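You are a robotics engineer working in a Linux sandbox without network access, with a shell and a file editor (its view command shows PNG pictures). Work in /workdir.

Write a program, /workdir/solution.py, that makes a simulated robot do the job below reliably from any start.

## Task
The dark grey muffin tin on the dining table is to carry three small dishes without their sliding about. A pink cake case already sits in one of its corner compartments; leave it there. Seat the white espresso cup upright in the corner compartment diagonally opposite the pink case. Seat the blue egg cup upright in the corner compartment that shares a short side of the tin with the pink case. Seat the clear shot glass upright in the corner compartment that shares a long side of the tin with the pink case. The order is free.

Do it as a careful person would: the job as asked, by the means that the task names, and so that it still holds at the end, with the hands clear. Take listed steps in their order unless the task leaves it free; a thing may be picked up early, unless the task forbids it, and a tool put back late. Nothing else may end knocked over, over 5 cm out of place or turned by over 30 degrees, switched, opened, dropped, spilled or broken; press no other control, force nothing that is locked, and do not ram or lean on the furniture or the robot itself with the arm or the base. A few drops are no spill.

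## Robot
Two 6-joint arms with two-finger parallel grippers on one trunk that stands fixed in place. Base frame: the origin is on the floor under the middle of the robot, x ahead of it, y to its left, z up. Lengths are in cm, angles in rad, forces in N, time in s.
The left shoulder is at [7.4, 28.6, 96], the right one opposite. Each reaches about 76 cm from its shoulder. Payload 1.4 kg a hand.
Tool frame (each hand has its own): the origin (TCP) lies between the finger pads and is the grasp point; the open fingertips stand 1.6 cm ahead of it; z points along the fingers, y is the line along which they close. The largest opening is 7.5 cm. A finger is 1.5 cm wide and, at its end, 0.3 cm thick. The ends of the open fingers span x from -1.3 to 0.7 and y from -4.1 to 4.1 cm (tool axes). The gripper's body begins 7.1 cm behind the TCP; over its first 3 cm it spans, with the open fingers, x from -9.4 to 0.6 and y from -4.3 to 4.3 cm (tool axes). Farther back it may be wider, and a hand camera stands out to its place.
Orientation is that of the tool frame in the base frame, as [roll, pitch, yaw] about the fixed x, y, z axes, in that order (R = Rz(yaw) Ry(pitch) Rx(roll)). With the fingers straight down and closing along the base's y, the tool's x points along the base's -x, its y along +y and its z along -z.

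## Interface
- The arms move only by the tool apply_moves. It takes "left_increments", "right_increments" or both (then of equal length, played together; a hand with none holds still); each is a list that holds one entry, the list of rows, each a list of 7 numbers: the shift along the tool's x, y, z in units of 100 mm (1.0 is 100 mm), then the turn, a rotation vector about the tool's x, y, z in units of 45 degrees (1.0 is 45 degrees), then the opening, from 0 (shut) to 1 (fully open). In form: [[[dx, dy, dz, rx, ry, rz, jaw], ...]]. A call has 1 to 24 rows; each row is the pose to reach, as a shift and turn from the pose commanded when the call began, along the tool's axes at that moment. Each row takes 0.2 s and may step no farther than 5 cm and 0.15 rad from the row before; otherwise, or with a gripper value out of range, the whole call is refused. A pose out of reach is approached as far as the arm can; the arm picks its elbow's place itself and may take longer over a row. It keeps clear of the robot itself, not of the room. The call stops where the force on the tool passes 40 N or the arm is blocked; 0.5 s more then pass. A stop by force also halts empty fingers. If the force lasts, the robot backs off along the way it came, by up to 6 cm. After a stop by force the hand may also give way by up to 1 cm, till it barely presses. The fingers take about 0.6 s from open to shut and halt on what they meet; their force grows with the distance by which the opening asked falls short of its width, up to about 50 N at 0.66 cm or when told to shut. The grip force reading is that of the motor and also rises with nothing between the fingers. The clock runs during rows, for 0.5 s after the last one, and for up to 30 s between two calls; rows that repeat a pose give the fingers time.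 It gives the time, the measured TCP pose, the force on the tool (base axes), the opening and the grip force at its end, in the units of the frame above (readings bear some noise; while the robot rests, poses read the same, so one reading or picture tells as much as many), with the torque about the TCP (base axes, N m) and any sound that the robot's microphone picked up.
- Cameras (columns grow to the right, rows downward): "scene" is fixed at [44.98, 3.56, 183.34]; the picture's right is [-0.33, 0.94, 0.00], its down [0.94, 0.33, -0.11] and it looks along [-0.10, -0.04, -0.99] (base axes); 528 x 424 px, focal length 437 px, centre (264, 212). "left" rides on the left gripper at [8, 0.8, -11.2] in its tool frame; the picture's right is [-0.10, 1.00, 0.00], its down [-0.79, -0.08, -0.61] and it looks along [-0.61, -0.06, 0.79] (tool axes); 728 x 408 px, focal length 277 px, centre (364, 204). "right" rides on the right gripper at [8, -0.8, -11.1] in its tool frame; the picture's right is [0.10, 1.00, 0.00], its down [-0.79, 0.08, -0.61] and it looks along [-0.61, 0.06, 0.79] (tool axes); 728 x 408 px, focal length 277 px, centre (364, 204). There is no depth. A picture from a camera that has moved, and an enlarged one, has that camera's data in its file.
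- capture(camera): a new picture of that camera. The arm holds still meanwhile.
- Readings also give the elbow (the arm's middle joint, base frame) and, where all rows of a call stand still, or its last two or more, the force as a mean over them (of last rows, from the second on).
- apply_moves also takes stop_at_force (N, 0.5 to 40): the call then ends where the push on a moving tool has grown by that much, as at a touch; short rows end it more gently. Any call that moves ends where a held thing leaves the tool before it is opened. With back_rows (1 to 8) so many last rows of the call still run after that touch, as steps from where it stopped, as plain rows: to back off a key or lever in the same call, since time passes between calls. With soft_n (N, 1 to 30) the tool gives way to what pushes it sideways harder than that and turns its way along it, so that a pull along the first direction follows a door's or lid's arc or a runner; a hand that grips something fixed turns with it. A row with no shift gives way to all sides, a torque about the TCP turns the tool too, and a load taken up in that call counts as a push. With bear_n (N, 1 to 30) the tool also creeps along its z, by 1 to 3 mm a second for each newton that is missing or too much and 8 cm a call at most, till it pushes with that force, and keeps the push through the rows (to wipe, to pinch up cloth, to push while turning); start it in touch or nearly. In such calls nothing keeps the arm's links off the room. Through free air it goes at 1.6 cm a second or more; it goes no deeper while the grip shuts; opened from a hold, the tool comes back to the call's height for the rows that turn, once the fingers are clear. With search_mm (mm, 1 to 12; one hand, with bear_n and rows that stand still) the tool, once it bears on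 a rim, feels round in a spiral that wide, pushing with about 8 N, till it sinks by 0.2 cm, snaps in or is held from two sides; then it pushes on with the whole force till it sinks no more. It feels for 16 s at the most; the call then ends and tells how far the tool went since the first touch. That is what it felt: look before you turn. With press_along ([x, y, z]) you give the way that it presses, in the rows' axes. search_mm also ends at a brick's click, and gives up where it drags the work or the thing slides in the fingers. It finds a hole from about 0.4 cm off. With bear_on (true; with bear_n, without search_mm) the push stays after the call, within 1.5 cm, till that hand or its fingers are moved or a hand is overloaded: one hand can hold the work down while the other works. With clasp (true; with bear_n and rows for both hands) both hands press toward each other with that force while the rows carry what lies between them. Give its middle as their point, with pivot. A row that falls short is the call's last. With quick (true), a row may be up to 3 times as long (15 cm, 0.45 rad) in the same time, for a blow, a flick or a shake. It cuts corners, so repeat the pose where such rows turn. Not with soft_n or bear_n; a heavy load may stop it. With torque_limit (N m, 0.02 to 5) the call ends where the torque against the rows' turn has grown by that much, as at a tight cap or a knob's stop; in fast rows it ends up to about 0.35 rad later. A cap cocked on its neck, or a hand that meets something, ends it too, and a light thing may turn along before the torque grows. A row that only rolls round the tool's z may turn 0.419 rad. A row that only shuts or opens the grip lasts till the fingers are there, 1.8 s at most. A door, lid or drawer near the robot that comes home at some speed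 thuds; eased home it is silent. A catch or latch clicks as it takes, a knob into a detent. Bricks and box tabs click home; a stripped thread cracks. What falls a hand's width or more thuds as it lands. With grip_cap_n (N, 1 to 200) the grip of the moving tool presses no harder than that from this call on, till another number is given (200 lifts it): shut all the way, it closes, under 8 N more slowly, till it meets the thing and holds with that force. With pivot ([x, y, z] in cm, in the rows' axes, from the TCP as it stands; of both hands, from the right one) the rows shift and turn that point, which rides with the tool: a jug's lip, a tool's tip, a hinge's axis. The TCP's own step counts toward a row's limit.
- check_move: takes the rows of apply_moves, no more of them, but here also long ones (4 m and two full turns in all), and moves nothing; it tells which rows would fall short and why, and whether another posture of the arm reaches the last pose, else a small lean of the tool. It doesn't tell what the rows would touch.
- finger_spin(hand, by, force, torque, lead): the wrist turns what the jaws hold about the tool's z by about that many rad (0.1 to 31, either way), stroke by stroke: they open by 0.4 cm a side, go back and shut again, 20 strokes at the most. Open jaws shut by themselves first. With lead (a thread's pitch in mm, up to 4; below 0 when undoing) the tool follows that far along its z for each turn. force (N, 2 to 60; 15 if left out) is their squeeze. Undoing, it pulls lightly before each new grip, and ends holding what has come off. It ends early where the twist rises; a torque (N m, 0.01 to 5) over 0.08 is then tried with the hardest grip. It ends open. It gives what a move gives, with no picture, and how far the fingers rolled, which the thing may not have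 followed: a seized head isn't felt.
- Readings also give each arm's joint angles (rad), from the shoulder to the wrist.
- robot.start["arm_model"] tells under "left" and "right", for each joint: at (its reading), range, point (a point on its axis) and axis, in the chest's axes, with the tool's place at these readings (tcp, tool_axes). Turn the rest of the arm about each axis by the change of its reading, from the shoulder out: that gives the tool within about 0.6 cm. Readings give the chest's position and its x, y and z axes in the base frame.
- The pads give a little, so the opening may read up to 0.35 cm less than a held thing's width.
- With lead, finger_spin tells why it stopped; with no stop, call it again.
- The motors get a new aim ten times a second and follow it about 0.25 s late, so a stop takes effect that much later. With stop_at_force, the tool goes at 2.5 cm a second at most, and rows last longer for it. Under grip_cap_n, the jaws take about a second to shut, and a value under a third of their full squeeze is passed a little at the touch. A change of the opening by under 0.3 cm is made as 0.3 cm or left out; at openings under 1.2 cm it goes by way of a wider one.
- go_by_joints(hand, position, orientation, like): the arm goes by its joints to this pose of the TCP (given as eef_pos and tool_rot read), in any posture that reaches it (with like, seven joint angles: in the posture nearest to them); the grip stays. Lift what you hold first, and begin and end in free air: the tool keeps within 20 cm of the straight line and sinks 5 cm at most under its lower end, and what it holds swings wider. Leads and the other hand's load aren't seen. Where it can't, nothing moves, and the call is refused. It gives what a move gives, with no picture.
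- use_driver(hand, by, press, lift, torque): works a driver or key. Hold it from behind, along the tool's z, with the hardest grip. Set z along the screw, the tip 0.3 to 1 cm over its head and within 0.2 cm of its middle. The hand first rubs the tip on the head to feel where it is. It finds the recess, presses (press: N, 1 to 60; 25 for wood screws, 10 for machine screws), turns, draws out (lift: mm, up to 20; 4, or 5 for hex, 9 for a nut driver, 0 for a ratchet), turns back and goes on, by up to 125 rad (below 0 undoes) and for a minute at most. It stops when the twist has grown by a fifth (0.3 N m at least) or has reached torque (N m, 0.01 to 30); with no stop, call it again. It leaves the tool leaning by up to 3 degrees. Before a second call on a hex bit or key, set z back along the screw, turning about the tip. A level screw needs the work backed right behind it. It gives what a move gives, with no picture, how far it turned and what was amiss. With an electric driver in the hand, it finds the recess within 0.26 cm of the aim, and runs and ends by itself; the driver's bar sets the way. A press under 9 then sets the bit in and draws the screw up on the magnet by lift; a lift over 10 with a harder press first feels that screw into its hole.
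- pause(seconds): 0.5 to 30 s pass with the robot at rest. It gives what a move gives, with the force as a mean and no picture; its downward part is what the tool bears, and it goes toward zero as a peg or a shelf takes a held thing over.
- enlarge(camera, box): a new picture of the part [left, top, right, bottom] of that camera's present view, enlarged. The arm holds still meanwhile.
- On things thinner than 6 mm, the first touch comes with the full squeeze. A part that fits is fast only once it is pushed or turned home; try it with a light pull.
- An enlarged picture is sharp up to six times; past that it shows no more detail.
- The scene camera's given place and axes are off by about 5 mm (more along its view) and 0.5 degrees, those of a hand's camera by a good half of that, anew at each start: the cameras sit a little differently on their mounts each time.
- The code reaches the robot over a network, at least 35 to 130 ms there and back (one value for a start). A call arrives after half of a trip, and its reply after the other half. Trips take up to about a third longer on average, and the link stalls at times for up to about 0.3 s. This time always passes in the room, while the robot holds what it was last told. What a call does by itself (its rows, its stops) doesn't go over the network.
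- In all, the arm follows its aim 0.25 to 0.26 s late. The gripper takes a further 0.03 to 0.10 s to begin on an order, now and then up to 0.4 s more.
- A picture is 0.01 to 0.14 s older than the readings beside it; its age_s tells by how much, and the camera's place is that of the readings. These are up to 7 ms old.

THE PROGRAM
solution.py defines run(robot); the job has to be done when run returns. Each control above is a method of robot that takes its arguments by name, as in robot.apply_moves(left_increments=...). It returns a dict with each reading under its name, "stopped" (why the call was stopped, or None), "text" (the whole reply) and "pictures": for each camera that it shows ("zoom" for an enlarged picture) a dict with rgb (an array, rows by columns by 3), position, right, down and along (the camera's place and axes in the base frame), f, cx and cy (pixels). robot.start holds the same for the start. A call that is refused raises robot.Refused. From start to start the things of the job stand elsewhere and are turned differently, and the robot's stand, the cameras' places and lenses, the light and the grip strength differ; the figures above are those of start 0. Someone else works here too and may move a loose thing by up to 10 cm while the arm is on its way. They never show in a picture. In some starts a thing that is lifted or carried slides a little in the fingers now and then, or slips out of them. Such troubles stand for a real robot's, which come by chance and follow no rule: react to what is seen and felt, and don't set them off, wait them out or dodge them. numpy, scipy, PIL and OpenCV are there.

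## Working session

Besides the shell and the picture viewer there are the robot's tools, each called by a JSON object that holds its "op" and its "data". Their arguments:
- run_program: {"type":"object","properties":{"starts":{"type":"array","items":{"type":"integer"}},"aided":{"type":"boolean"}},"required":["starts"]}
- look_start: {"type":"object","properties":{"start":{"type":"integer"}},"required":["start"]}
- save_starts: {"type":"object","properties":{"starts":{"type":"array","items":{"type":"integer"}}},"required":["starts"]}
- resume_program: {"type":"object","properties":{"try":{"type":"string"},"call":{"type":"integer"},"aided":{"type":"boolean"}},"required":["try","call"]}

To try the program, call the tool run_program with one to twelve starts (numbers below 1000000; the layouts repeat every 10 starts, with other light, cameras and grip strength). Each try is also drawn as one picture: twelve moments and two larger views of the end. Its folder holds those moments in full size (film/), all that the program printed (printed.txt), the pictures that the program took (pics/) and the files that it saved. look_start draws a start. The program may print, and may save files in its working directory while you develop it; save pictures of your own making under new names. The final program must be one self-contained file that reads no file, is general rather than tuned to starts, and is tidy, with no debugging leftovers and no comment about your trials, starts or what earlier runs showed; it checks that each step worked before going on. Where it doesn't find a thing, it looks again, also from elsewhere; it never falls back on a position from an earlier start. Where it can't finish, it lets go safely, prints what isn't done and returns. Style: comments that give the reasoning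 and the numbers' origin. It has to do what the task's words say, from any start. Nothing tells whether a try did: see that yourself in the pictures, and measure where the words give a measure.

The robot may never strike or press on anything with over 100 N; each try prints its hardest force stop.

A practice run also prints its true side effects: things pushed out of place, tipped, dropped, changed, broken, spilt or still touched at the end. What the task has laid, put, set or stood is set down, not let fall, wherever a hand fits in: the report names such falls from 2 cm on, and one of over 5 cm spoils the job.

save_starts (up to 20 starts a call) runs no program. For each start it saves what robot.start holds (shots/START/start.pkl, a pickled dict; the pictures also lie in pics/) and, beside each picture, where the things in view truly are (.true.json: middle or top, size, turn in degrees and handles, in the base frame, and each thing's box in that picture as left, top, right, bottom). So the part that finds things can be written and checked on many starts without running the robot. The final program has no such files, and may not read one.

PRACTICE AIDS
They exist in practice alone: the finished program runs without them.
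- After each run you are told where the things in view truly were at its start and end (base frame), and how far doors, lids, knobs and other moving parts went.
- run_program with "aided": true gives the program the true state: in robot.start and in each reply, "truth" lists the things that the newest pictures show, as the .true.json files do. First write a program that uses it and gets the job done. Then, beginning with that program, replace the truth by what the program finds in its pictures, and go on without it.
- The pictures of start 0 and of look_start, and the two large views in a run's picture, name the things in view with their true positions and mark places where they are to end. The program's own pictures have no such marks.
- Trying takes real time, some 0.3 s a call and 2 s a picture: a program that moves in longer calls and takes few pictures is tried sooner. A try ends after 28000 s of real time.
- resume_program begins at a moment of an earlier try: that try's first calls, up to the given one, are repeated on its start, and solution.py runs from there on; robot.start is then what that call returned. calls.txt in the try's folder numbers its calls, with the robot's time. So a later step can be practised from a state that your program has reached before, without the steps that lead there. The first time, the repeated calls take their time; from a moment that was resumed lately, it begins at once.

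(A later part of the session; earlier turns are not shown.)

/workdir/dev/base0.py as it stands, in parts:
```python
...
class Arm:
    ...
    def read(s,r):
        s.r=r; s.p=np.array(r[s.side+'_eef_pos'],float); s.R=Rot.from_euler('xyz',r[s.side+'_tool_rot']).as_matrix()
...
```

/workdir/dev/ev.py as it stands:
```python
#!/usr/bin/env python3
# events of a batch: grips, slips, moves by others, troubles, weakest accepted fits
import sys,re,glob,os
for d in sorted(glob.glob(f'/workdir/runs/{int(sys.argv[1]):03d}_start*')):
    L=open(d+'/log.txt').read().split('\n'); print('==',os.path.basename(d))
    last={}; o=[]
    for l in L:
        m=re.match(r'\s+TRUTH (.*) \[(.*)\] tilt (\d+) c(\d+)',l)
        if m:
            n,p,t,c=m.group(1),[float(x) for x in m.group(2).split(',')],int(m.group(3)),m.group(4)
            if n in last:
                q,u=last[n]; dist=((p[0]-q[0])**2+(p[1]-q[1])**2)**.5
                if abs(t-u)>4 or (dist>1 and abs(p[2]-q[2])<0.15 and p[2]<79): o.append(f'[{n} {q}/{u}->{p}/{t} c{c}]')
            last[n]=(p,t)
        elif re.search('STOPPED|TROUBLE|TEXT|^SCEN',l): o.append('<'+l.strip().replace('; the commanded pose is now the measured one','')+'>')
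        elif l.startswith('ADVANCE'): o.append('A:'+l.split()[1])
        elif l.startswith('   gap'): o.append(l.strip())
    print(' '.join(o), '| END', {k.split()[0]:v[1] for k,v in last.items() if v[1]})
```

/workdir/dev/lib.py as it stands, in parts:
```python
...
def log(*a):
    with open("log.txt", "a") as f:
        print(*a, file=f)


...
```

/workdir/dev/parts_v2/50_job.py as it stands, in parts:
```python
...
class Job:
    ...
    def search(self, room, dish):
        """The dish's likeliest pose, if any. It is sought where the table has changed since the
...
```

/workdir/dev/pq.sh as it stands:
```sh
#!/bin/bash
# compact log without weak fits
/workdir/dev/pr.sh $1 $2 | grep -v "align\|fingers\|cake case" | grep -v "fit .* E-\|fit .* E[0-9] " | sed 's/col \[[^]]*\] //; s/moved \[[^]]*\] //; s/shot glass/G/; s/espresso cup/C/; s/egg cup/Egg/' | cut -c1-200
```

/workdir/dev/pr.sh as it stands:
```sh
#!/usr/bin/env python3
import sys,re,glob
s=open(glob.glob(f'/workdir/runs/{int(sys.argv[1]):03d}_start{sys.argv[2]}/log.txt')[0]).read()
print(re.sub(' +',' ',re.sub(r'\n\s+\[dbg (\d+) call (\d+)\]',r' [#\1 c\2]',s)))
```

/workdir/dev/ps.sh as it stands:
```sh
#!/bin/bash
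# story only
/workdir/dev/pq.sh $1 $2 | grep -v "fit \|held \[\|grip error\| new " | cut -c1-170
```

```bash
cd /workdir && python3 dev/ev.py 23 | cut -c1-2500; dev/ps.sh 23 56 | sed -n '/ADVANCE G/,$p' | head -150
```

```text
== 023_start51
A:egg gap 4.46 <SCEN table egg cup at [44.2 21.5 79.4] tilt 43 way -99> [egg cup [43.9, 19.1, 83.2]/0->[43.4, 20.9, 81.3]/24 c25] [egg cup [43.4, 20.9, 81.3]/24->[44.7, 20.7, 81.1]/42 c26] [egg cup [44.7, 20.8, 79.3]/43->[43.9, 19.7, 78.2]/86 c28] <TROUBLE SCEN let go> A:egg gap 4.48 <STOPPED stopped in row 6 (left hand): the held thing left the tool c54 1.32 7.51> <TROUBLE stopped in row 6 (left hand): the held thing left the tool> A:shot gap 4.4 <SCEN table shot glass at [ 38.9 -30.9  79.4] tilt 49 way -94> [shot glass [37.9, -30.1, 85.0]/0->[37.2, -31.6, 85.3]/24 c81] [shot glass [37.2, -31.6, 85.3]/24->[39.3, -31.9, 84.9]/48 c82] [shot glass [39.6, -31.9, 79.3]/48->[39.1, -33.5, 78.0]/84 c84] <TROUBLE SCEN let go> A:shot gap 4.43 [shot glass [39.0, -33.5, 77.9]/85->[36.3, -35.0, 78.0]/84 c110] <STOPPED stopped in row 7 (right hand): the held thing left the tool c110 7.45 1.97> <TROUBLE stopped in row 7 (right hand): the held thing left the tool> A:espresso gap 6.05 <SCEN table espresso cup at [ 46.3 -30.   79.6] tilt 41 way 69> [espresso cup [45.8, -28.9, 83.3]/1->[45.8, -30.2, 81.3]/22 c135] [espresso cup [45.8, -30.2, 81.3]/22->[47.2, -30.6, 81.1]/40 c136] [espresso cup [47.0, -30.6, 79.4]/40->[47.9, -27.6, 78.8]/86 c138] <TROUBLE SCEN let go> A:espresso gap 5.75 [espresso cup [48.0, -27.7, 81.6]/86->[47.0, -27.8, 80.8]/76 c167] [espresso cup [46.7, -29.5, 80.8]/75->[47.7, -31.7, 80.8]/81 c169] [espresso cup [47.7, -31.7, 80.8]/81->[50.0, -33.4, 80.7]/86 c170] A:espresso gap 5.89 [espresso cup [49.4, -33.2, 94.4]/85->[49.8, -35.5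, 88.5]/46 c210] [espresso cup [49.8, -35.5, 88.5]/46->[48.7, -39.5, 87.6]/1 c211] A:espresso gap 5.72 A:espresso gap 5.91 A:egg gap 4.46 [egg cup [43.4, 19.4, 87.3]/85->[51.0, 5.4, 88.2]/75 c338] [egg cup [51.0, 5.4, 88.2]/75->[54.4, -8.6, 88.9]/56 c339] [egg cup [54.4, -8.6, 88.9]/56->[54.1, -21.9, 88.9]/31 c340] [egg cup [54.1, -21.9, 88.9]/31->[50.2, -33.6, 88.3]/2 c341] A:egg gap 4.48 A:shot gap 4.43 [shot glass [36.5, -35.1, 77.9]/85->[36.1, -38.6, 78.0]/84 c420] <STOPPED stopped in row 8 (right hand): the held thing left the tool c420 7.45 3.4> <TROUBLE stopped in row 8 (right hand): the held thing left the tool> A:shot gap 4.43 [shot glass [36.7, -38.6, 77.9]/85->[36.6, -38.8, 82.6]/71 c444] [shot glass [36.5, -38.7, 84.9]/71->[36.2, -32.6, 85.3]/63 c448] [shot glass [36.2, -32.6, 85.3]/63->[35.4, -27.6, 85.6]/46 c449] [shot glass [35.4, -27.6, 85.6]/46->[35.3, -23.0, 85.7]/24 c450] [shot glass [35.3, -23.0, 85.7]/24-
== 023_start53
A:egg gap 4.46 <SCEN table egg cup at [45.6 25.3 79.4] tilt 35 way -114> [egg cup [43.0, 24.0, 82.9]/0->[42.7, 25.4, 82.0]/19 c24] [egg cup [42.7, 25.4, 82.0]/19->[43.8, 25.8, 81.2]/31 c25] [egg cup [43.8, 25.8, 81.2]/31->[45.3, 24.6, 81.2]/36 c26] [egg cup [45.2, 24.7, 79.4]/36->[45.4, 22.6, 78.2]/86 c28] <TROUBLE SCEN let go> A:egg gap 4.51 [egg cup [45.6, 22.6, 78.1]/86->[46.6, 21.4, 78.1]/86 c51] <STOPPED stopped in row 6 (left hand): the held thing left the tool c51 0.86 7.49> <TROUBLE stopped in row 6 (left hand): the held thing left the tool> A:shot gap 4.32 <SCEN table shot glass at [ 39.7 -27.4  79.4] tilt 49 way 102> [shot glass [36.8, -27.9, 83.4]/0->[36.3, -27.6, 81.7]/24 c77] [shot glass [36.3, -27.6, 81.7]/24->[38.7, -27.8, 81.3]/49 c78] [shot glass [38.8, -27.9, 79.4]/49->[38.2, -26.1, 77.9]/84 c80] <TROUBLE SCEN let go>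 A:shot <TROUBLE the shot glass is not as it seemed> A:espresso gap 6.05 <SCEN table espresso cup at [ 52.2 -29.5  79.6] tilt 35 way 109> [espresso cup [50.2, -28.4, 83.3]/1->[49.5, -30.0, 82.3]/15 c136] [espresso cup [49.5, -30.0, 82.3]/15->[50.0, -30.9, 81.3]/27 c137] [espresso cup [50.0, -30.9, 81.3]/27->[51.4, -30.3, 81.3]/35 c138] [espresso cup [51.4, -30.3, 79.7]/35->[50.7, -27.3, 78.8]/86 c140] <TROUBLE SCEN let go> A:espresso gap 5.88 [espresso cup [50.5, -27.4, 84.9]/85->[53.6, -20.8, 85.6]/44 c168] [espresso cup [53.6, -20.8, 85.6]/44->[57.2, -17.0, 85.1]/2 c169] A:egg gap 4.46 [egg cup [46.7, 21.5, 81.0]/87->[45.2, 26.0, 81.9]/60 c212] [egg cup [45.2, 26.0, 81.9]/60->[46.0, 30.3, 82.0]/31 c213] [egg cup [46.0, 30.3, 82.0]/31->[47.4, 37.0, 81.0]/1 c214] A:egg gap 4.46 A:shot <TROUBLE the shot glass is not as it seemed> A:shot <TROUBLE the shot glass is not as it seemed> A:shot gap 4.13 [shot glass [37.9, -25.6, 83.9]/83->[46.2, -10.0, 84.8]/71 c353] [shot glass [46.2, -10.0, 84.8]/71->[49.3, 4.2, 85.8]/53 c354] [shot glass [49.3, 4.2, 85.8]/53->[49.3, 16.3, 86.3]/29 c355] [shot glass [49.3, 16.3, 86.3]/29->[48.0, 27.1, 86.0]/5 c356] A:shot gap 4.42 | END {}
== 023_start54
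A:egg gap 4.45 <SCEN table egg cup at [50.7 34.4 79.4] tilt 32 way -111> [egg cup [48.4, 32.4, 83.1]/1->[48.1, 34.0, 82.1]/17 c25] [egg cup [48.1, 34.0, 82.1]/17->[49.1, 34.8, 81.3]/29 c26] [egg cup [50.6, 34.0, 79.5]/33->[51.5, 36.1, 78.5]/3 c29] <TROUBLE SCEN let go> A:egg gap 4.45 A:shot gap 4.4 <SCEN table shot glass at [ 34.5 -30.3  79.5] tilt 40 way -99> [shot glass [33.0, -30.2, 83.3]/0->[32.6, -31.3, 81.5]/19 c106] [shot glass [32.6, -31.3, 81.5]/19->[34.5, -31.3, 81.1]/39 c107] [shot glass [34.7, -31.4, 79.4]/39->[34.0, -34.1, 78.0]/84 c109] <TROUBLE SCEN let go> A:shot gap 4.42 [shot glass [34.2, -34.2, 84.6]/85->[33.6, -29.6, 84.7]/77 c136] [shot glass [33.6, -29.6, 84.7]/77->[33.3, -26.0, 85.3]/58 c137] [shot glass [33.3, -26.0, 85.3]/58->[34.2, -22.3, 85.7]/31 c138] [shot glass [34.2, -22.3, 85.7]/31->[35.5, -17.3, 85.2]/0 c139] <TROUBLE the shot glass is not where it was> A:espresso [espresso cup [46.0, -28.2, 78.8]/0->[40.3, -28.8, 78.8]/0 c168] [espresso cup [40.3, -28.8, 78.8]/0->[37.9, -29.0, 78.8]/0 c169] <TROUBLE the espresso cup is not where it was> A:espresso gap 6.03 <SCEN table espresso cup at [ 37.9 -29.9  79.6] tilt 39 way 21> [espresso cup [37.6, -28.9, 83.7]/0->[38.7, -30.7, 81.1]/37 c194] [espresso cup [38.3, -30.8, 79.3]/38->[41.3, -30.0, 78.7]/86 c196] <TROUBLE SCEN let go> A:shot A:espresso gap 6.1 [espresso cup [41.3, -30.1, 85.2]/86->[49.4, -23.6, 85.7]/48 c229] [espresso cup [49.4, -23.6, 85.7]/48->[51.7, -17.4, 84.9]/9 c230] <TROUBLE the espresso cup is not where it was> A:espresso gap 6.0 [espresso cup [52.2, -16.9, 82.2]/11->[52.4, -16.8, 82.8]/2 c275] | END {'espresso': 2}
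== 023_start56
A:egg gap 4.45 <SCEN table egg cup at [52.2 16.4 79.4] tilt 50 way 90> [egg cup [49.7, 18.5, 82.7]/1->[48.9, 17.0, 82.5]/22 c24] [egg cup [48.9, 17.0, 82.5]/22->[49.9, 16.4, 82.7]/39 c25] [egg cup [49.9, 16.4, 82.7]/39->[52.1, 17.2, 82.6]/49 c26] [egg cup [52.1, 17.2, 79.5]/50->[52.2, 18.4, 78.2]/86 c28] <TROUBLE SCEN let go> A:egg gap 4.45 [egg cup [51.8, 18.3, 84.3]/86->[51.4, 15.2, 84.6]/77 c54] [egg cup [51.4, 15.2, 84.6]/77->[52.1, 12.7, 85.1]/57 c55] [egg cup [52.1, 12.7, 85.1]/57->[54.0, 10.3, 85.2]/31 c56] [egg cup [54.0, 10.3, 85.2]/31->[56.9, 7.2, 84.7]/1 c57] A:shot [shot glass [39.4, -33.0, 78.8]/0->[38.1, -40.0, 78.8]/1 c85] <TROUBLE the shot glass is not where it was> A:shot gap 4.26 [shot glass [38.0, -40.0, 78.8]/0->[27.6, -33.1, 58.1]/44 c113] <STOPPED stopped in row 7 (right hand): the held thing left the tool c113 7.49 3.35> [shot glass [27.6, -33.1, 58.1]/44->[7.1, -17.0, 6.6]/84 c114] <TEXT heard: thud> <TROUBLE stopped in row 7 (right hand): the held thing left the tool> A:espresso gap 5.98 <SCEN table espresso cup at [ 52.3 -28.5  79.6] tilt 37 way -54> [espresso cup [49.4, -27.9, 83.2]/1->[52.0, -27.7, 81.2]/37 c148] [espresso cup [51.6, -27.5, 79.3]/37->[52.7, -28.0, 79.0]/57 c150] <TROUBLE SCEN let go> A:espresso gap 6.11 [espresso cup [53.0, -27.9, 79.0]/61->[53.8, -27.3, 78.8]/0 c185] <STOPPED stopped in row 6 (right hand): the held thing left the tool c185 7.49 5.2> <TROUBLE stopped in row 6 (right hand): the held thing left the tool> A:shot <TROUBLE the shot glass is not where it was sought> A:shot <TROUBLE the shot glass is not where it was sought> A:espresso gap 5.9 A:shot <TROUBLE the shot glass is not where it was sought> A:shot <TROUBLE the shot glass is not where it was sought> A:shot <TROUBLE the shot glass is not where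 it was sought> | END {'espresso': 1, 'shot': 84}
== 023_start57
A:egg gap 4.45 <SCEN table egg cup at [56.4 28.9 79.4] tilt 32 way 46> [egg cup [54.1, 29.3, 82.9]/1->[56.1, 28.3, 81.0]/31 c25] [egg cup [55.9, 28.2, 79.2]/32->[54.0, 25.7, 78.4]/0 c27] <TROUBLE SCEN let go> A:egg [egg cup [54.0, 25.7, 78.4]/0->[57.6, 30.3, 78.4]/0 c39] <TROUBLE the egg cup is not where it was> A:shot gap 4.31 <SCEN table shot glass at [ 45.4 -31.4  79.5] tilt 37 way 78> [shot glass [44.3, -33.9, 83.5]/0->[43.6, -31.8, 82.1]/18 c68] [shot glass [43.6, -31.8, 82.1]/18->[44.9, -31.9, 82.1]/36 c69] [shot glass [45.2, -31.9, 79.8]/36->[43.4, -28.8, 78.0]/84 c71] <TROUBLE SCEN let go> A:shot gap 4.44 A:shot gap 4.42 [shot glass [49.7, -39.6, 86.2]/85->[50.6, -33.7, 87.0]/76 c138] [shot glass [50.6, -33.7, 87.0]/76->[50.0, -28.0, 87.7]/57 c139] [shot glass [50.0, -28.0, 87.7]/57->[48.2, -22.6, 88.1]/30 c140] [shot glass [48.2, -22.6, 88.1]/30->[45.2, -17.2, 87.6]/2 c141] <TROUBLE the shot glass is not where it was> A:espresso gap 5.94 <SCEN table espresso cup at [ 55.6 -28.5  79.6] tilt 41 way 88> [espresso cup [52.5, -28.7, 82.8]/1->[53.2, -29.7, 81.2]/24 c180] [espresso cup [53.2, -29.7, 81.2]/24->[55.1, -29.3, 81.0]/41 c181] [espresso cup [54.9, -29.4, 79.5]/41->[55.0, -26.7, 78.7]/86 c183] <TROUBLE SCEN let go> A:espresso gap 5.96 A:espresso gap 6.05 [espresso cup [49.9, -41.0, 85.6]/85->[53.0, -35.5, 85.6]/63 c249] [espresso cup [53.0, -35.5, 85.6]/63->[57.4, -27.3, 85.7]/34 c250] [espresso cup [57.4, -27.3, 85.7]/34->[61.5, -17.2, 84.7]/1 c251] A:egg gap 4.45 A:shot | END {'espresso': 2}
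== 023_start58
A:egg gap 4.44 <STOPPED stopped in row 7 (left hand): the held thing left the tool c24 2.55 7.5> <TROUBLE stopped in row 7 (left hand): the held thing left the tool> A:egg gap 4.44 A:shot gap 4.33 <SCEN table shot glass at [ 40.3 -35.4  79.5] tilt 41 way 65> [shot glass [38.4, -35.2, 83.3]/1->[37.4, -36.1, 84.1]/14 c93] [shot glass [37.4, -36.1, 84.1]/14->[38.0, -36.6, 84.2]/28 c94] [shot glass [38.0, -36.6, 84.2]/28->[39.9, -36.2, 84.0]/41 c95] [shot glass [39.8, -36.3, 79.2]/41->[39.7, -34.2, 78.0]/84 c97] <TROUBLE SCEN let go> A:shot gap 4.42 A:shot gap 4.44 [shot glass [43.0, -32.0, 84.2]/85->[42.7, -28.3, 85.0]/74 c166] [shot glass [42.7, -28.3, 85.0]/74->[41.9, -24.9, 85.7]/54 c167] [shot glass [41.9, -24.9, 85.7]/54->[41.4, -21.3, 86.1]/29 c168] [shot glass [41.4, -21.3, 86.1]/29->[40.6, -17.1, 85.6]/1 c169] A:shot A:espresso gap 5.9 <SCEN table espresso cup at [ 53.7 -26.1  79.6] tilt 40 way 78> [espresso cup [51.5, -28.8, 83.0]/1->[52.8, -28.9, 81.5]/27 c215] [espresso cup [52.8, -28.9, 81.5]/27->[53.6, -27.5, 81.4]/40 c216] [espresso cup [53.4, -27.4, 79.3]/40->[54.3, -25.3, 78.7]/86 c218] <TROUBLE SCEN let go> A:espresso gap 5.96 A:espresso gap 6.05 [espresso cup [46.1, -42.3, 85.4]/83->[47.7, -36.2, 85.2]/72 c285] [espresso cup [47.7, -36.2, 85.2]/72->[50.2, -30.5, 85.5]/53 c286] [espresso cup [50.2, -30.5, 85.5]/53->[53.2, -24.7, 85.6]/29 c287] [espresso cup [53.2, -24.7, 85.6]/29->[56.5, -17.0, 84.7]/1 c288] | END {'espresso': 1}
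ADVANCE G
 move right [43.7 -9.2 93.1] miss [ 0. 0.15 -0.04] gap 7.49 elbow 1.14
 move right [ 37.9 -34. 89.6] miss [-0.09 -0.04 -0.01] gap 7.49 elbow 1.91
 PLAN stage 0 cost 0.1 goal [ 41.1 -18.1 79.2] tilt 0 right grip [ 0. 0. -0.7] pitch 0 z [ 0. 0. -1.] y [0. 1. 0.] gap 6.1
 TRUTH G [38.1, -40.0, 78.8] tilt 1 c85
 move right [ 39.9 -34.2 86.8] miss [-0.08 -0.02 -0. ] gap 7.49 elbow 1.69
 TRUTH G [38.0, -40.1, 78.8] tilt 0 c86
TROUBLE the G is not where it was
 move right [ 40. -34.3 92.7] miss [-0.02 0.06 0.12] gap 6.01 elbow 1.52
 move right [ 23.4 -50.7 98. ] miss [ 0.07 -0.17 0. ] gap 7.49 elbow 1.93
SURVEY tin [49.34 -6.06 79.35] [-0.006 1. 0. ]
 HINTS C [([50.2, -29.1, 78.8], 0, 95)]
 HINTS G [([38.5, -41.4, 78.8], 0, 57), ([39.2, -34.4, 78.8], 0, -16)] [#68 c96]
ADVANCE G
 move right [ 36.7 -40.8 90.3] miss [-0.05 0.02 -0.13] gap 7.49 elbow 1.89
 PLAN stage 0 cost 0.3 goal [ 41.1 -18.1 79.2] tilt 0 right grip [ 0.1 0. -0.7] pitch -5 z [-0.08 -0.04 -1. ] y [-0.5 0.87 0. ] gap 6.1
 move right [ 36.6 -40.8 93.3] miss [ 0.03 -0.01 0.07] gap 7.49 elbow 1.80
 move right [ 39.2 -40.9 93.3] miss [ 0.02 -0.05 0.05] gap 7.49 elbow 1.47
 move right [ 39.2 -40.9 86.8] miss [-0.16 -0.03 -0.04] gap 6.01 elbow 1.66
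 move right [ 38.8 -41.2 84. ] miss [0.01 0.04 0.04] gap 6.01 elbow 1.73
 move right [ 38.6 -41.3 81. ] miss [-0.11 -0. -0.01] gap 6.01 elbow 1.79
 TRUTH G [38.0, -40.0, 78.8] tilt 0 c112
 gap 4.26
 PLAN stage 0 cost 0.1 goal [ 41.1 -18.1 79.2] tilt 0 right grip [ 0. 0. -0.7] pitch -5 z [-0.08 -0.04 -1. ] y [-0.5 0.87 0. ] gap 5.9
 TRUTH G [27.6, -33.1, 58.1] tilt 44 c113
 STOPPED stopped in row 7 (right hand): the held thing left the tool; the commanded pose is now the measured one c113 7.49 3.35
 TRUTH G [7.1, -17.0, 6.6] tilt 84 c114
 TEXT heard: thud
TROUBLE stopped in row 7 (right hand): the held thing left the tool; the commanded pose is now the measured one
 move right [ 39. -41. 91.5] miss [ 0.09 0.03 -0.05] gap 0.0 elbow 1.54
 TRUTH G [7.1, -16.9, 6.6] tilt 84 c117
 move right [ 39.1 -40.9 93.3] miss [ 0. 0.03 -0.14] gap 7.49 elbow 1.48
 move right [ 23.4 -50.7 98. ] miss [ 0.09 -0.12 0.22] gap 7.49 elbow 1.93
SURVEY tin [49.34 -6.07 79.35] [-0.006 1. 0. ]
 HINTS C [([50.2, -29.1, 78.8], 0, 95)]
 HINTS G [([19.5, -4.9, 78.0], 85, 12), ([18.4, -5.0, 78.0], 85, 11), ([28.0, -2.6, 78.0], 85, 8), ([28.0, -2.4, 78.3], 73, 6)] [#87 c132]
ADVANCE C
 move right [ 48.2 -29.2 93.3] miss [-0.07 -0.01 -0.17] gap 7.49 elbow 1.26
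 PLAN stage 0 cost 0.7 goal [ 57.7 -18. 79.9] tilt 0 right grip [-0.4 0. -0.6] pitch 25 z [ 0.42 -0. -0.91] y [0. 1. 0.] gap 7.7
 move right [ 47.6 -29. 86.2] miss [-0.01 0.05 0.06] gap 7.49 elbow 1.87
 TRUTH G [7.0, -16.9, 6.6] tilt 84 c140
 move right [ 48.8 -29. 83.5] miss [-0.04 -0.02 -0.04] gap 7.49 elbow 1.85
 move right [ 50.1 -29.1 80.8] miss [-0.03 -0.01 -0.03] gap 7.49 elbow 1.82
 gap 5.98
 PLAN stage 0 cost 0.4 goal [ 57.7 -18. 79.9] tilt 0 right grip [-0.5 0. -0.6] pitch 25 z [ 0.41 0.11 -0.91] y [-0.26 0.97 0. ] gap 7.7
 TRUTH C [49.4, -27.9, 83.2] tilt 1 c147
 TRUTH G [7.0, -16.8, 6.6] tilt 84 c147
 move right [ 50.2 -29. 85.6] miss [-0.2 0.04 -0.31] gap 5.98 elbow 1.74
SCEN table C at [ 52.3 -28.5 79.6] tilt 37 way -54
 TRUTH C [52.0, -27.7, 81.2] tilt 37 c148
 move right [ 52.8 -29.5 83.1] miss [ 0.25 -0.15 -0.17] gap 5.98 elbow 0.86
 TRUTH C [51.6, -27.5, 79.3] tilt 37 c149
 move right [ 52.8 -29.5 81.2] miss [-0.24 -0.08 -0.18] gap 5.98 elbow 0.92
 TRUTH C [52.7, -28.0, 79.0] tilt 57 c150
TROUBLE SCEN let go
 TRUTH C [53.0, -28.0, 78.9] tilt 61 c151
 move right [ 52.6 -31.5 86.7] miss [0.01 0.09 0.26] gap 7.49 elbow 0.71
 move right [ 52.6 -31.4 94.4] miss [0.04 0.05 0.31] gap 7.49 elbow 0.68
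 move right [ 23.4 -50.7 98. ] miss [ 0.08 -0.06 0.21] gap 7.49 elbow 1.94
SURVEY tin [49.34 -6.07 79.35] [-0.006 1. 0. ]
 HINTS C [([53.5, -29.1, 78.9], 76, 51), ([53.3, -28.6, 79.1], 37, -7)]
 HINTS G [([18.4, -5.0, 78.0], 85, 14), ([55.2, -26.6, 78.0], 85, 8), ([26.6, -3.0, 78.0], 85, 8), ([27.0, -3.2, 78.0], 85, 6)] [#105 c169]
ADVANCE C
 move right [ 51.5 -29.2 93.3] miss [-0.21 0.04 -0.34] gap 7.49 elbow 0.99
 TRUTH G [6.9, -16.8, 6.6] tilt 84 c171
 TRUTH G [7.0, -16.8, 6.6] tilt 84 c172
 PLAN stage 2 cost 19.1 goal [ 48.8 -34.7 78.9] tilt 85 right grip [-0.5 0. 0.8] pitch 95 z [ 0.61 0.1 -0.78] y [0.49 0.74 0.47] gap 7.7
 TRUTH G [6.9, -16.8, 6.6] tilt 84 c173
 move right [ 50.8 -31.2 88.1] miss [0.07 0.05 0.12] gap 7.49 elbow 1.99
 move right [ 50.8 -31.2 85.1] miss [-0.12 -0.07 -0.16] gap 7.49 elbow 2.05
 move right [ 52.2 -30.7 82.6] miss [-0.12 0.02 -0.25] gap 7.49 elbow 2.16
 move right [ 54.3 -30.4 80.5] miss [0.03 0.01 0.04] gap 7.49 elbow 2.07
 TRUTH C [53.0, -27.9, 79.0] tilt 61 c184
 gap 6.11
 PLAN stage 2 cost 14.9 goal [ 48.8 -34.7 78.9] tilt 85 right grip [-0.5 0. 0.8] pitch 94 z [ 0.5 0.15 -0.85] y [-0.87 0.04 -0.5 ] gap 7.4
 TRUTH C [53.8, -27.3, 78.8] tilt 0 c185
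 STOPPED stopped in row 6 (right hand): the held thing left the tool; the commanded pose is now the measured one c185 7.49 5.2
TROUBLE stopped in row 6 (right hand): the held thing left the tool; the commanded pose is now the measured one
 TRUTH C [53.9, -27.0, 78.8] tilt 0 c187
 move right [ 50.2 -30.4 87.7] miss [0.06 0.05 0.27] gap 0.0 elbow 2.19
 move right [ 50.2 -30.3 94.8] miss [-0.17 -0.07 -0.17] gap 7.49 elbow 2.04
 TRUTH G [6.8, -16.8, 6.6] tilt 84 c190
 move right [ 23.4 -50.7 98. ] miss [-0.02 0.05 0.01] gap 7.49 elbow 1.94
SURVEY tin [49.34 -6.07 79.35] [-0.006 1. 0. ]
 HINTS C [([54.4, -28.2, 78.8], 0, 99), ([54.5, -29.5, 78.9], 63, 13)]
 HINTS G [([18.4, -5.0, 78.0], 85, 14), ([26.1, -3.8, 78.0], 85, 14), ([26.1, -3.6, 78.0], 85, 9), ([20.1, -2.4, 78.0], 85, 9)] [#133 c207]
ADVANCE G
 move right [ 35.6 -40.3 98.1] miss [ 0.01 0.04 -0.02] gap 7.49 elbow 1.68
 move right [ 39.1 -42.9 98.1] miss [-0.04 0.1 -0.03] gap 7.49 elbow 1.50
 move right [ 38.9 -22.7 98.1] miss [0.31 0.2 0.02] gap 7.49 elbow 1.54
 TRUTH G [6.7, -16.8, 6.6] tilt 84 c238
 move right [ 55.3 -41.9 95.9] miss [-0.02 -0.3 0.3 ] gap 7.49 elbow 1.22
 move right [ 55.1 -23.2 95.9] miss [-0.08 0.08 -0.16] gap 7.49 elbow 1.27
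 move right [ 23.4 -50.7 98. ] miss [-0.17 0.02 0.09] gap 7.49 elbow 1.95
 TRUTH G [6.7, -16.9, 6.6] tilt 84 c260
 move left [38.4 3. 97.7] miss [ 0.09 -0.01 0.07] gap 7.49 elbow 1.25
 TRUTH G [6.6, -16.9, 6.6] tilt 84 c269
 move left [54.8 4.7 95.1] miss [ 0.08 -0.3 0.38] gap 7.49 elbow 1.12
 move left [38.9 22.7 98.1] miss [ 0.18 0.13 -0.11] gap 7.49 elbow 1.56
 move left [55.1 23.2 95.9] miss [-0.01 -0.23 -0.11] gap 7.49 elbow 1.27
 move left [39.1 42.9 98.1] miss [-0.07 -0.02 -0.19] gap 7.49 elbow 1.43
 TRUTH G [6.5, -16.9, 6.6] tilt 84 c309
 move left [55.3 41.9 95.9] miss [-0.04 -0.18 -0.25] gap 7.49 elbow 1.16
TROUBLE the G is not where it was sought
 move left [23.4 50.7 98. ] miss [ 0.03 0.14 -0.01] gap 7.49 elbow 1.86
SURVEY tin [49.34 -6.07 79.35] [-0.006 1. 0. ]
 HINTS C [([54.4, -28.2, 78.8], 0, 97)]
 HINTS G [([25.9, -3.7, 78.0], 85, 12), ([19.5, -4.9, 78.0], 85, 10), ([18.4, -4.3, 78.2], 77, 10), ([59.9, -27.3, 79.1], 117, 8)] [#162 c338]
ADVANCE G
 move right [ 35.6 -40.3 98.1] miss [ 0.02 0.08 -0.11] gap 7.49 elbow 1.68
 move right [ 39.1 -42.9 98.1] miss [-0.06 0.09 -0.05] gap 7.49 elbow 1.50
 move right [ 38.9 -22.7 98.1] miss [ 0.14 -0.04 -0.09] gap 7.49 elbow 1.55
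 TRUTH G [6.4, -16.9, 6.6] tilt 84 c365
 move right [ 55.3 -41.9 95.9] miss [0.02 0. 0.07] gap 7.49 elbow 1.23
 move right [ 55.1 -23.2 95.9] miss [ 0.08 0.15 -0.17] gap 7.49 elbow 1.26
 move right [ 23.4 -50.7 98. ] miss [-0.16 0.07 0.13] gap 7.49 elbow 1.95
 move left [38.4 3. 97.7] miss [-0.18 0.17 0.01] gap 7.49 elbow 1.26
 TRUTH G [6.3, -16.9, 6.6] tilt 84 c398
 move left [54.8 4.7 95.1] miss [0.15 0.04 0.33] gap 7.49 elbow 1.12
 TRUTH G [6.3, -17.0, 6.6] tilt 84 c411
 move left [38.9 22.7 98.1] miss [ 0.04 -0.02 0.1 ] gap 7.49 elbow 1.55
 move left [55.1 23.2 95.9] miss [ 0.1 -0.09 -0.09] gap 7.49 elbow 1.27
 move left [39.1 42.9 98.1] miss [ 0. 0.05 -0.16] gap 7.49 elbow 1.43
 TRUTH G [6.2, -17.0, 6.6] tilt 84 c438
 TRUTH G [6.3, -17.0, 6.6] tilt 84 c439
 TRUTH G [6.2, -17.0, 6.6] tilt 84 c440
 TRUTH G [6.2, -16.9, 6.6] tilt 84 c443
 move left [55.3 41.9 95.9] miss [-0.08 -0.21 -0.22] gap 7.49 elbow 1.16
 TRUTH G [6.2, -17.0, 6.6] tilt 84 c445
TROUBLE the G is not where it was sought
 move left [23.4 50.7 98. ] miss [ 0.02 0.02 -0.01] gap 7.49 elbow 1.86
SURVEY tin [49.34 -6.07 79.35] [-0.006 1. 0. ]
 TRUTH G [6.2, -16.9, 6.6] tilt 84 c469
 HINTS C [([54.4, -28.2, 78.8], 0, 100)]
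 HINTS G [([25.9, -4.0, 78.0], 85, 13), ([19.5, -4.8, 78.0], 85, 12), ([22.0, -4.7, 78.0], 85, 9), ([22.0, -4.7, 78.0], 85, 9)] [#189 c469]
ADVANCE C
 TRUTH G [6.2, -17.0, 6.6] tilt 84 c470
 move right [ 52.5 -28.3 93.3] miss [-0.01 0.06 0.04] gap 7.49 elbow 0.89
 PLAN stage 0 cost 0.7 goal [ 57.7 -18. 79.9] tilt 0 right grip [-0.4 0. -0.6] pitch 25 z [ 0.42 -0. -0.91] y [0. 1. 0.] gap 7.6
 move right [ 51.7 -28.1 86.2] miss [-0.03 0.05 -0.33] gap 7.49 elbow 1.64
 TRUTH G [6.2, -16.9, 6.6] tilt 84 c475
 TRUTH G [6.2, -17.0, 6.6] tilt 84 c476
 move right [ 53. -28.1 83.5] miss [0.03 0.01 0.09] gap 7.49 elbow 1.62
 move right [ 54.3 -28.2 80.7] miss [0.11 0.09 0. ] gap 7.49 elbow 1.58
 TRUTH C [54.0, -26.9, 78.8] tilt 0 c483
 gap 5.9
 PLAN stage 0 cost 0.4 goal [ 57.7 -18. 79.9] tilt 0 right grip [-0.3 0. -0.6] pitch 25 z [ 0.41 0.11 -0.91] y [-0.26 0.97 0. ] gap 7.7
 TRUTH C [53.6, -27.0, 83.1] tilt 1 c484
 move right [ 54.7 -27.9 85.7] miss [-0.3 -0.22 -0.41] gap 5.9 elbow 1.49
 TRUTH C [53.6, -27.0, 83.2] tilt 1 c486
```

```bash
cd /workdir && cat > dev/t20.py <<'EOF'
import re,glob,os,json,numpy as np
# all natural slips: grip gap, where the dish was before and where it came to rest
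for d in sorted(glob.glob('/workdir/runs/0*_start*')):
    if not os.path.exists(d+'/log.txt'): continue
    L=open(d+'/log.txt').read().split('\n')
    last={}; name=None; gap=None; plan=None; err=None
    for i,l in enumerate(L):
        if l.startswith('ADVANCE'): name=l[8:].strip()
        if l.startswith('   gap'): gap=l.split()[1]; at=dict(last); gi=i
        if 'grip error' in l: err=l.split('error')[1]
        if 'PLAN' in l: plan=re.search(r'pitch \S+',l).group(0)
        m=re.match(r'\s+TRUTH (.*) \[(.*)\] tilt (\d+) c(\d+)',l)
        if m: last[m.group(1)]=(np.array(m.group(2).split(','),float),int(m.group(3)),int(m.group(4)))
        if 'STOPPED' in l and 'left the tool' in l and name:
            seq=[last[name]]
            for k in L[i:i+40]:
                if k.startswith('ADVANCE'): break
                m=re.match(r'\s+TRUTH (.*) \[(.*)\] tilt (\d+) c(\d+)',k)
                if m and m.group(1)==name: seq.append((np.array(m.group(2).split(','),float),int(m.group(3)),0))
            moves=sum(' move ' in k for k in L[gi:i])
            p0=at[name][0]
            print(os.path.basename(d),name[:4],'gap',gap,plan,'err',err,'moves',moves,re.search(r'row \d+',l).group(0),'tilt0',at[name][1],'| then',np.round(seq[0][0]-p0,1),seq[0][1],'rest',np.round(seq[-1][0]-p0,1),seq[-1][1],'endgap',l.split()[-2:])
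EOF
python3 dev/t20.py; sed -n '108,118p' runs/023_start56/calls.txt | cut -c1-400; ls runs/023_start56 runs/023_start56/film; grep -n "grip error\|gap 4.26" runs/023_start56/log.txt | sed -n 1,20p
```

```text
012_start2 espr gap 6.0 pitch 20 err  [-0.04  0.05 -0.15] moves 0 row 7 tilt0 0 | then [-0.9  0.2  0. ] 0 rest [-0.9  0.2  0. ] 0 endgap ['7.5', '4.48']
017_start17 espr gap 6.07 pitch 30 err  [-0.   -0.01 -0.07] moves 1 row 5 tilt0 0 | then [-6.   1.5 -0.1] 86 rest [-6.   1.5 -0.1] 86 endgap ['7.5', '3.67']
017_start17 egg  gap 4.43 pitch 35 err  [ 0.12 -0.07  0.  ] moves 0 row 7 tilt0 0 | then [ 3.4  3.6 -0.2] 86 rest [ 3.3  3.5 -0.2] 86 endgap ['3.53', '7.5']
017_start17 egg  gap 4.45 pitch 55 err  [-0.06 -0.01 -0.05] moves 0 row 7 tilt0 86 | then [0.5 0.3 0.1] 86 rest [0.5 0.3 0.1] 86 endgap ['2.41', '7.46']
017_start40 egg  gap 4.46 pitch 30 err  [ 0.09 -0.03 -0.04] moves 0 row 7 tilt0 0 | then [-0.2  0.1  0. ] 0 rest [-0.2  0.1  0. ] 0 endgap ['1.69', '7.47']
017_start41 egg  gap 4.49 pitch 21 err  [-0.14  0.08 -0.18] moves 1 row 6 tilt0 0 | then [ 2.8 -1.4  0. ] 0 rest [ 2.8 -1.4  0. ] 0 endgap ['3.34', '7.49']
021_start17 egg  gap 4.44 pitch 40 err  [ 0.02  0.06 -0.05] moves 0 row 7 tilt0 0 | then [2.8 1.2 0. ] 0 rest [2.8 1.2 0. ] 0 endgap ['3.24', '7.5']
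021_start2 egg  gap 4.46 pitch 36 err  [ 0.04 -0.19 -0.15] moves 1 row 11 tilt0 0 | then [ 1.8 -9.7  0. ] 0 rest [ 1.8 -9.7  0. ] 0 endgap ['1.72', '7.5']
021_start2 shot gap 4.28 pitch -1 err  [-0.02  0.03 -0.14] moves 2 row 14 tilt0 0 | then [ 2.7 13.3  0.4] 0 rest [ 2.7 13.3  0.4] 0 endgap ['7.5', '1.32']
021_start2 espr gap 5.96 pitch 25 err  [-0.14  0.03 -0.1 ] moves 0 row 7 tilt0 0 | then [0.5 0.1 0.3] 13 rest [-0.3  0.2  0. ] 0 endgap ['7.5', '5.08']
021_start50 espr gap 6.05 pitch 32 err  [ 0.05 -0.13 -0.03] moves 1 row 9 tilt0 0 | then [4.4 3.  0. ] 0 rest [4.4 3.  0. ] 0 endgap ['7.46', '2.18']
021_start50 espr gap 6.02 pitch 40 err  [-0.05  0.04  0.01] moves 0 row 7 tilt0 0 | then [-0.8 -0.1  0. ] 0 rest [-0.8 -0.1  0. ] 0 endgap ['7.46', '2.85']
022_start53 espr gap 5.88 pitch -45 err  [-0.06 -0.14  0.13] moves 0 row 7 tilt0 86 | then [ 0.4 -3.1  0.1] 0 rest [ 0.4 -3.1  0.1] 0 endgap ['7.49', '3.41']
022_start58 shot gap 4.44 pitch 36 err  [-0.03 -0.07 -0.07] moves 0 row 6 tilt0 43 | then [-0.3 -0.1 -0.4] 0 rest [-0.3 -0.1 -0.4] 0 endgap ['7.48', '0.55']
022_start58 shot gap 4.44 pitch 36 err  [-0.03 -0.07 -0.07] moves 0 row 1 tilt0 43 | then [-0.3 -0.1 -0.4] 0 rest [-0.3 -0.1 -0.4] 0 endgap ['7.48', '0.0']
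023_start51 egg  gap 4.48 pitch -37 err  [-0.2  -0.01  0.15] moves 0 row 6 tilt0 86 | then [-0.2 -0.1  0.1] 86 rest [-0.2 -0.1  0.1] 86 endgap ['1.32', '7.51']
023_start51 shot gap 4.43 pitch 55 err  [ 0.17 -0.06 -0.08] moves 0 row 7 tilt0 85 | then [-2.7 -1.5  0.1] 84 rest [-2.4 -1.6  0. ] 85 endgap ['7.45', '1.97']
023_start51 shot gap 4.43 pitch 55 err  [ 0.17 -0.09 -0.18] moves 0 row 8 tilt0 85 | then [-0.4 -3.5  0.1] 84 rest [ 0.1 -3.6  0. ] 85 endgap ['7.45', '3.4']
023_start53 egg  gap 4.51 pitch -45 err  [-0.09 -0.19 -0.07] moves 0 row 6 tilt0 86 | then [ 1.  -1.2  0. ] 86 rest [ 1.  -1.2  0. ] 86 endgap ['0.86', '7.49']
023_start56 shot gap 4.26 pitch -5 err  [ 0.07  0.08 -0.01] moves 0 row 7 tilt0 0 | then [-10.4   6.9 -20.7] 44 rest [-30.9  23.1 -72.2] 84 endgap ['7.49', '3.35']
023_start56 espr gap 6.11 pitch 94 err  [-0.    0.03  0.  ] moves 0 row 6 tilt0 61 | then [ 0.8  0.6 -0.2] 0 rest [ 0.9  0.9 -0.2] 0 endgap ['7.49', '5.2']
023_start58 egg  gap 4.44 pitch 30 err  [ 0.09 -0.01  0.02] moves 0 row 7 tilt0 0 | then [ 0.3  0.2 -0.1] 0 rest [ 0.3  0.2 -0.1] 0 endgap ['2.55', '7.5']
108 183.2 s enlarge
109 185.5 s apply_moves
110 185.6 s capture
111 186.1 s enlarge
112 188.8 s apply_moves
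113 190.8 s apply_moves
114 192.0 s apply_moves
115 194.2 s apply_moves
116 195.7 s apply_moves
117 197.2 s apply_moves
118 200.7 s apply_moves
runs/023_start56:
calls.txt
dbg
film
film.png
fits
joints.jsonl
log.txt
pics
printed.txt
solution.py
truth.jsonl

runs/023_start56/film:
00_0s.png
01_36s.png
02_91s.png
03_137s.png
04_194s.png
05_314s.png
06_424s.png
07_620s.png
08_706s.png
09_803s.png
10_920s.png
11_1025s.png
38:   grip error [ 0.09  0.1  -6.21]
44:   grip error [-0.11  0.21 -3.14]
50:   grip error [-0.01  0.03 -0.05]
107:   grip error [ 0.21 -0.13 -5.88]
111:   grip error [-0.13 -0.03 -3.32]
115:   grip error [-0.01  0.12  0.07]
276:   grip error [-0.16  0.04 -5.78]
282:   grip error [-0.04  0.06 -3.09]
288:   grip error [ 0.07  0.08 -0.01]
290:   gap 4.26
371:   grip error [ 0.13  0.08 -6.07]
378:   grip error [ 0.04  0.19 -3.05]
384:   grip error [0.03 0.01 0.03]
495:   grip error [-0.75 -0.08 -5.72]
509:   grip error [ 0.07 -0.37 -2.94]
513:   grip error [-0.    0.03  0.  ]
1952:   grip error [ 0.25  0.09 -5.7 ]
1958:   grip error [-0.1   0.23 -3.13]
1964:   grip error [-0.15  0.13  0.04]
```

```bash
cd /workdir && dev/pr.sh 23 56 | grep -n "c10[0-9]\]\|c11[0-9]\]" | cut -c1-220
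```

```text
201: align right 0.92 w2.3 rot [-0. 0.1 -0.2] shift [-0.07 -0.08 -0.02] [#71 c104]
202: fit shot glass E37 0.73 col [0.04 0.06 0.08] at [ 38.52 -41.3 78.93] moved [-0.2 -0.1 0.2] tilt 0 hd -21 [#72 c105]
205: align right 0.90 w2.1 rot [-0.1 0.1 -0.2] shift [-0.04 -0.08 0.01] [#73 c107]
206: fit shot glass E41 0.73 col [0.02 0.05 0.07] at [ 38.57 -41.29 78.91] moved [ 0.1 0. -0. ] tilt 0 hd -25 [#74 c108]
209: align right 0.93 w1.5 rot [-0. 0.1 -0.1] shift [ 0.02 -0.05 -0.07] [#75 c110]
210: fit shot glass E44 0.68 col [0.02 0.05 0.07] at [ 38.57 -41.31 78.91] moved [-0. -0. 0.] tilt 0 hd -24 [#76 c111]
```

```bash
cd /workdir && cat > dev/exp.sh <<'EOF'
#!/bin/bash
# exp.sh SIDE FORCE [dx dy dz (cm, tool axes; shift before gripping)]
cat > /workdir/solution.py <<EOT
import numpy as np
def run(robot):
    side, force, shift = "$1", $2, np.array([${3:-0}, ${4:-0}, ${5:-0}]) / 10
    def play(rows):
        r = robot.apply_moves(**{side + "_increments": [rows]}, grip_cap_n=force)
        t = [(t["name"], t["centre"], t["tilt"]) for t in r.get("truth") or [] if "centre" in t and t["name"] in ("shot glass",)]
        print(r["time"], r["stopped"] and r["stopped"][:22], r[side + "_eef_pos"], r[side + "_finger_gap"], r[side + "_grip_force"], t)
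        return r
    if shift.any():
        play([[*shift, 0, 0, 0, robot.start.get(side + "_finger_gap", 6.0) / 7.49]] * 3)
    play([[0] * 7] * 3)
    ease = (1 - np.cos(np.linspace(0, np.pi, 8)[1:])) / 2
    play([[0.0, 0, -0.6 * e, 0, 0, 0, 0] for e in ease])
    for _ in range(2):
        play([[0] * 7] * 3)
EOT
EOF
chmod +x dev/exp.sh; dev/exp.sh right 20
```

```text
(no output)
```

{"op": "resume_program", "data": {"try": "023_start56", "call": 111, "aided": true}}

```text
start 56: the program ran to its end; ended at 194 s after 4 calls; force stops 0; side effects: shot glass tipped; picture: runs/024_start56/film.png
truly, at the start (base frame, cm): espresso cup middle [49.7, -27.9, 78.8], turned -25.0 degrees; muffin tin top [57.3, -17.0, 76.5], turned -90.0 degrees; egg cup middle [49.8, 18.5, 78.4], turned -174.0 degrees; muffin tin top [57.3, 7.0, 76.5], turned -90.0 degrees; shot glass middle [39.4, -33.0, 78.8], turned 104.0 degrees; muffin tin top [40.7, -17.0, 76.4], turned -90.0 degrees; cake case middle [40.7, 7.0, 78.1], turned -90.0 degrees; muffin tin middle [49.0, -5.0, 77.7], turned -90.0 degrees
truly, at the end (base frame, cm): espresso cup middle [49.7, -27.9, 78.8], turned -25.0 degrees; muffin tin top [57.4, -17.0, 76.5], turned -90.0 degrees; egg cup middle [57.4, 6.9, 78.9], turned 161.0 degrees; muffin tin top [57.3, 7.0, 76.5], turned -90.0 degrees; shot glass middle [36.5, -45.6, 77.9], turned 167.0 degrees; muffin tin top [40.7, -17.0, 76.4], turned -90.0 degrees; muffin tin middle [49.0, -5.0, 77.7], turned -90.0 degrees
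188.5 None [37.81, -40.22, 80.78] 4.26 16.9 [('shot glass', [38.0, -40.1, 78.8], 0)]
191.8 stopped in row 7 (righ [37.88, -40.04, 85.97] 1.25 0.0 [('shot glass', [36.5, -45.6, 77.9], 85)]
192.9 None [37.9, -40.05, 85.98] 0.0 41.7 [('shot glass', [36.5, -45.6, 77.9], 85)]
194.0 None [37.9, -40.05, 85.98] 0.0 41.7 [('shot glass', [36.5, -45.6, 77.9], 85)]
```

```bash
cd /workdir && dev/exp.sh right 10
```

```text
(no output)
```

{"op": "resume_program", "data": {"try": "023_start56", "call": 111, "aided": true}}

```text
start 56: the program ran to its end; ended at 193 s after 4 calls; force stops 0; side effects: shot glass is still touched; picture: runs/025_start56/film.png
truly, at the start (base frame, cm): espresso cup middle [49.7, -27.9, 78.8], turned -25.0 degrees; muffin tin top [57.3, -17.0, 76.5], turned -90.0 degrees; egg cup middle [49.8, 18.5, 78.4], turned -174.0 degrees; muffin tin top [57.3, 7.0, 76.5], turned -90.0 degrees; shot glass middle [39.4, -33.0, 78.8], turned 104.0 degrees; muffin tin top [40.7, -17.0, 76.4], turned -90.0 degrees; cake case middle [40.7, 7.0, 78.1], turned -90.0 degrees; muffin tin middle [49.0, -5.0, 77.7], turned -90.0 degrees
truly, at the end (base frame, cm): espresso cup middle [49.7, -27.9, 78.8], turned -25.0 degrees; muffin tin top [57.4, -17.0, 76.5], turned -90.0 degrees; egg cup middle [57.4, 6.9, 78.9], turned 161.0 degrees; muffin tin top [57.3, 7.0, 76.5], turned -90.0 degrees; shot glass middle [37.9, -40.0, 83.5], turned 104.0 degrees; muffin tin top [40.7, -17.0, 76.4], turned -90.0 degrees; muffin tin middle [49.0, -5.0, 77.7], turned -90.0 degrees
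189.0 None [37.78, -40.22, 80.78] 4.26 11.0 [('shot glass', [38.0, -40.1, 78.8], 0)]
190.9 None [37.75, -40.06, 85.61] 4.26 11.5 [('shot glass', [37.9, -40.0, 83.5], 2)]
192.1 None [37.77, -40.02, 85.6] 4.26 10.8 [('shot glass', [37.9, -40.0, 83.5], 2)]
193.2 None [37.78, -40.02, 85.6] 4.26 10.7 [('shot glass', [37.9, -40.0, 83.5], 2)]
```

```bash
cd /workdir && dev/exp.sh right 6
```

```text
(no output)
```

{"op": "resume_program", "data": {"try": "023_start56", "call": 111, "aided": true}}

```text
start 56: the program ran to its end; ended at 193 s after 4 calls; force stops 0; side effects: shot glass is still touched; picture: runs/026_start56/film.png
truly, at the start (base frame, cm): espresso cup middle [49.7, -27.9, 78.8], turned -25.0 degrees; muffin tin top [57.3, -17.0, 76.5], turned -90.0 degrees; egg cup middle [49.8, 18.5, 78.4], turned -174.0 degrees; muffin tin top [57.3, 7.0, 76.5], turned -90.0 degrees; shot glass middle [39.4, -33.0, 78.8], turned 104.0 degrees; muffin tin top [40.7, -17.0, 76.4], turned -90.0 degrees; cake case middle [40.7, 7.0, 78.1], turned -90.0 degrees; muffin tin middle [49.0, -5.0, 77.7], turned -90.0 degrees
truly, at the end (base frame, cm): espresso cup middle [49.7, -27.9, 78.8], turned -25.0 degrees; muffin tin top [57.4, -17.0, 76.5], turned -90.0 degrees; egg cup middle [57.4, 6.9, 78.9], turned 161.0 degrees; muffin tin top [57.3, 7.0, 76.5], turned -90.0 degrees; shot glass middle [37.9, -40.0, 83.5], turned 104.0 degrees; muffin tin top [40.7, -17.0, 76.4], turned -90.0 degrees; muffin tin middle [49.0, -5.0, 77.7], turned -90.0 degrees
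188.5 None [37.78, -40.23, 80.79] 4.29 9.3 [('shot glass', [38.0, -40.1, 78.8], 0)]
190.4 None [37.75, -40.03, 85.53] 4.29 9.8 [('shot glass', [37.9, -40.0, 83.4], 2)]
191.6 None [37.75, -40.05, 85.58] 4.29 9.2 [('shot glass', [37.9, -40.0, 83.5], 2)]
192.7 None [37.76, -40.04, 85.58] 4.29 9.1 [('shot glass', [37.9, -40.0, 83.5], 2)]
```

```bash
cd /workdir && dev/exp.sh right 20 0.15 0 0.1
```

```text
(no output)
```

{"op": "resume_program", "data": {"try": "023_start56", "call": 111, "aided": true}}

```text
start 56: the program ran to its end; ended at 194 s after 5 calls; force stops 0; side effects: shot glass is still touched; picture: runs/027_start56/film.png
truly, at the start (base frame, cm): espresso cup middle [49.7, -27.9, 78.8], turned -25.0 degrees; muffin tin top [57.3, -17.0, 76.5], turned -90.0 degrees; egg cup middle [49.8, 18.5, 78.4], turned -174.0 degrees; muffin tin top [57.3, 7.0, 76.5], turned -90.0 degrees; shot glass middle [39.4, -33.0, 78.8], turned 104.0 degrees; muffin tin top [40.7, -17.0, 76.4], turned -90.0 degrees; cake case middle [40.7, 7.0, 78.1], turned -90.0 degrees; muffin tin middle [49.0, -5.0, 77.7], turned -90.0 degrees
truly, at the end (base frame, cm): espresso cup middle [49.7, -27.9, 78.8], turned -25.0 degrees; muffin tin top [57.4, -17.0, 76.5], turned -90.0 degrees; egg cup middle [57.4, 6.9, 78.9], turned 161.0 degrees; muffin tin top [57.3, 7.0, 76.5], turned -90.0 degrees; shot glass middle [38.0, -40.0, 83.7], turned 104.0 degrees; muffin tin top [40.7, -17.0, 76.4], turned -90.0 degrees; muffin tin middle [49.0, -5.0, 77.7], turned -90.0 degrees
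187.3 None [37.77, -40.35, 80.73] 6.01 0.0 [('shot glass', [38.0, -40.1, 78.8], 0)]
189.6 None [37.67, -40.33, 80.64] 4.24 16.2 [('shot glass', [38.0, -40.1, 78.8], 0)]
191.6 None [37.63, -40.12, 85.57] 4.24 16.0 [('shot glass', [37.9, -40.0, 83.7], 2)]
192.7 None [37.68, -40.04, 85.62] 4.24 16.1 [('shot glass', [38.0, -40.0, 83.7], 2)]
193.9 None [37.69, -40.05, 85.62] 4.24 15.3 [('shot glass', [38.0, -40.0, 83.7], 2)]
```

```bash
cd /workdir && dev/exp.sh right 10 0.15 0 0.1
```

```text
(no output)
```

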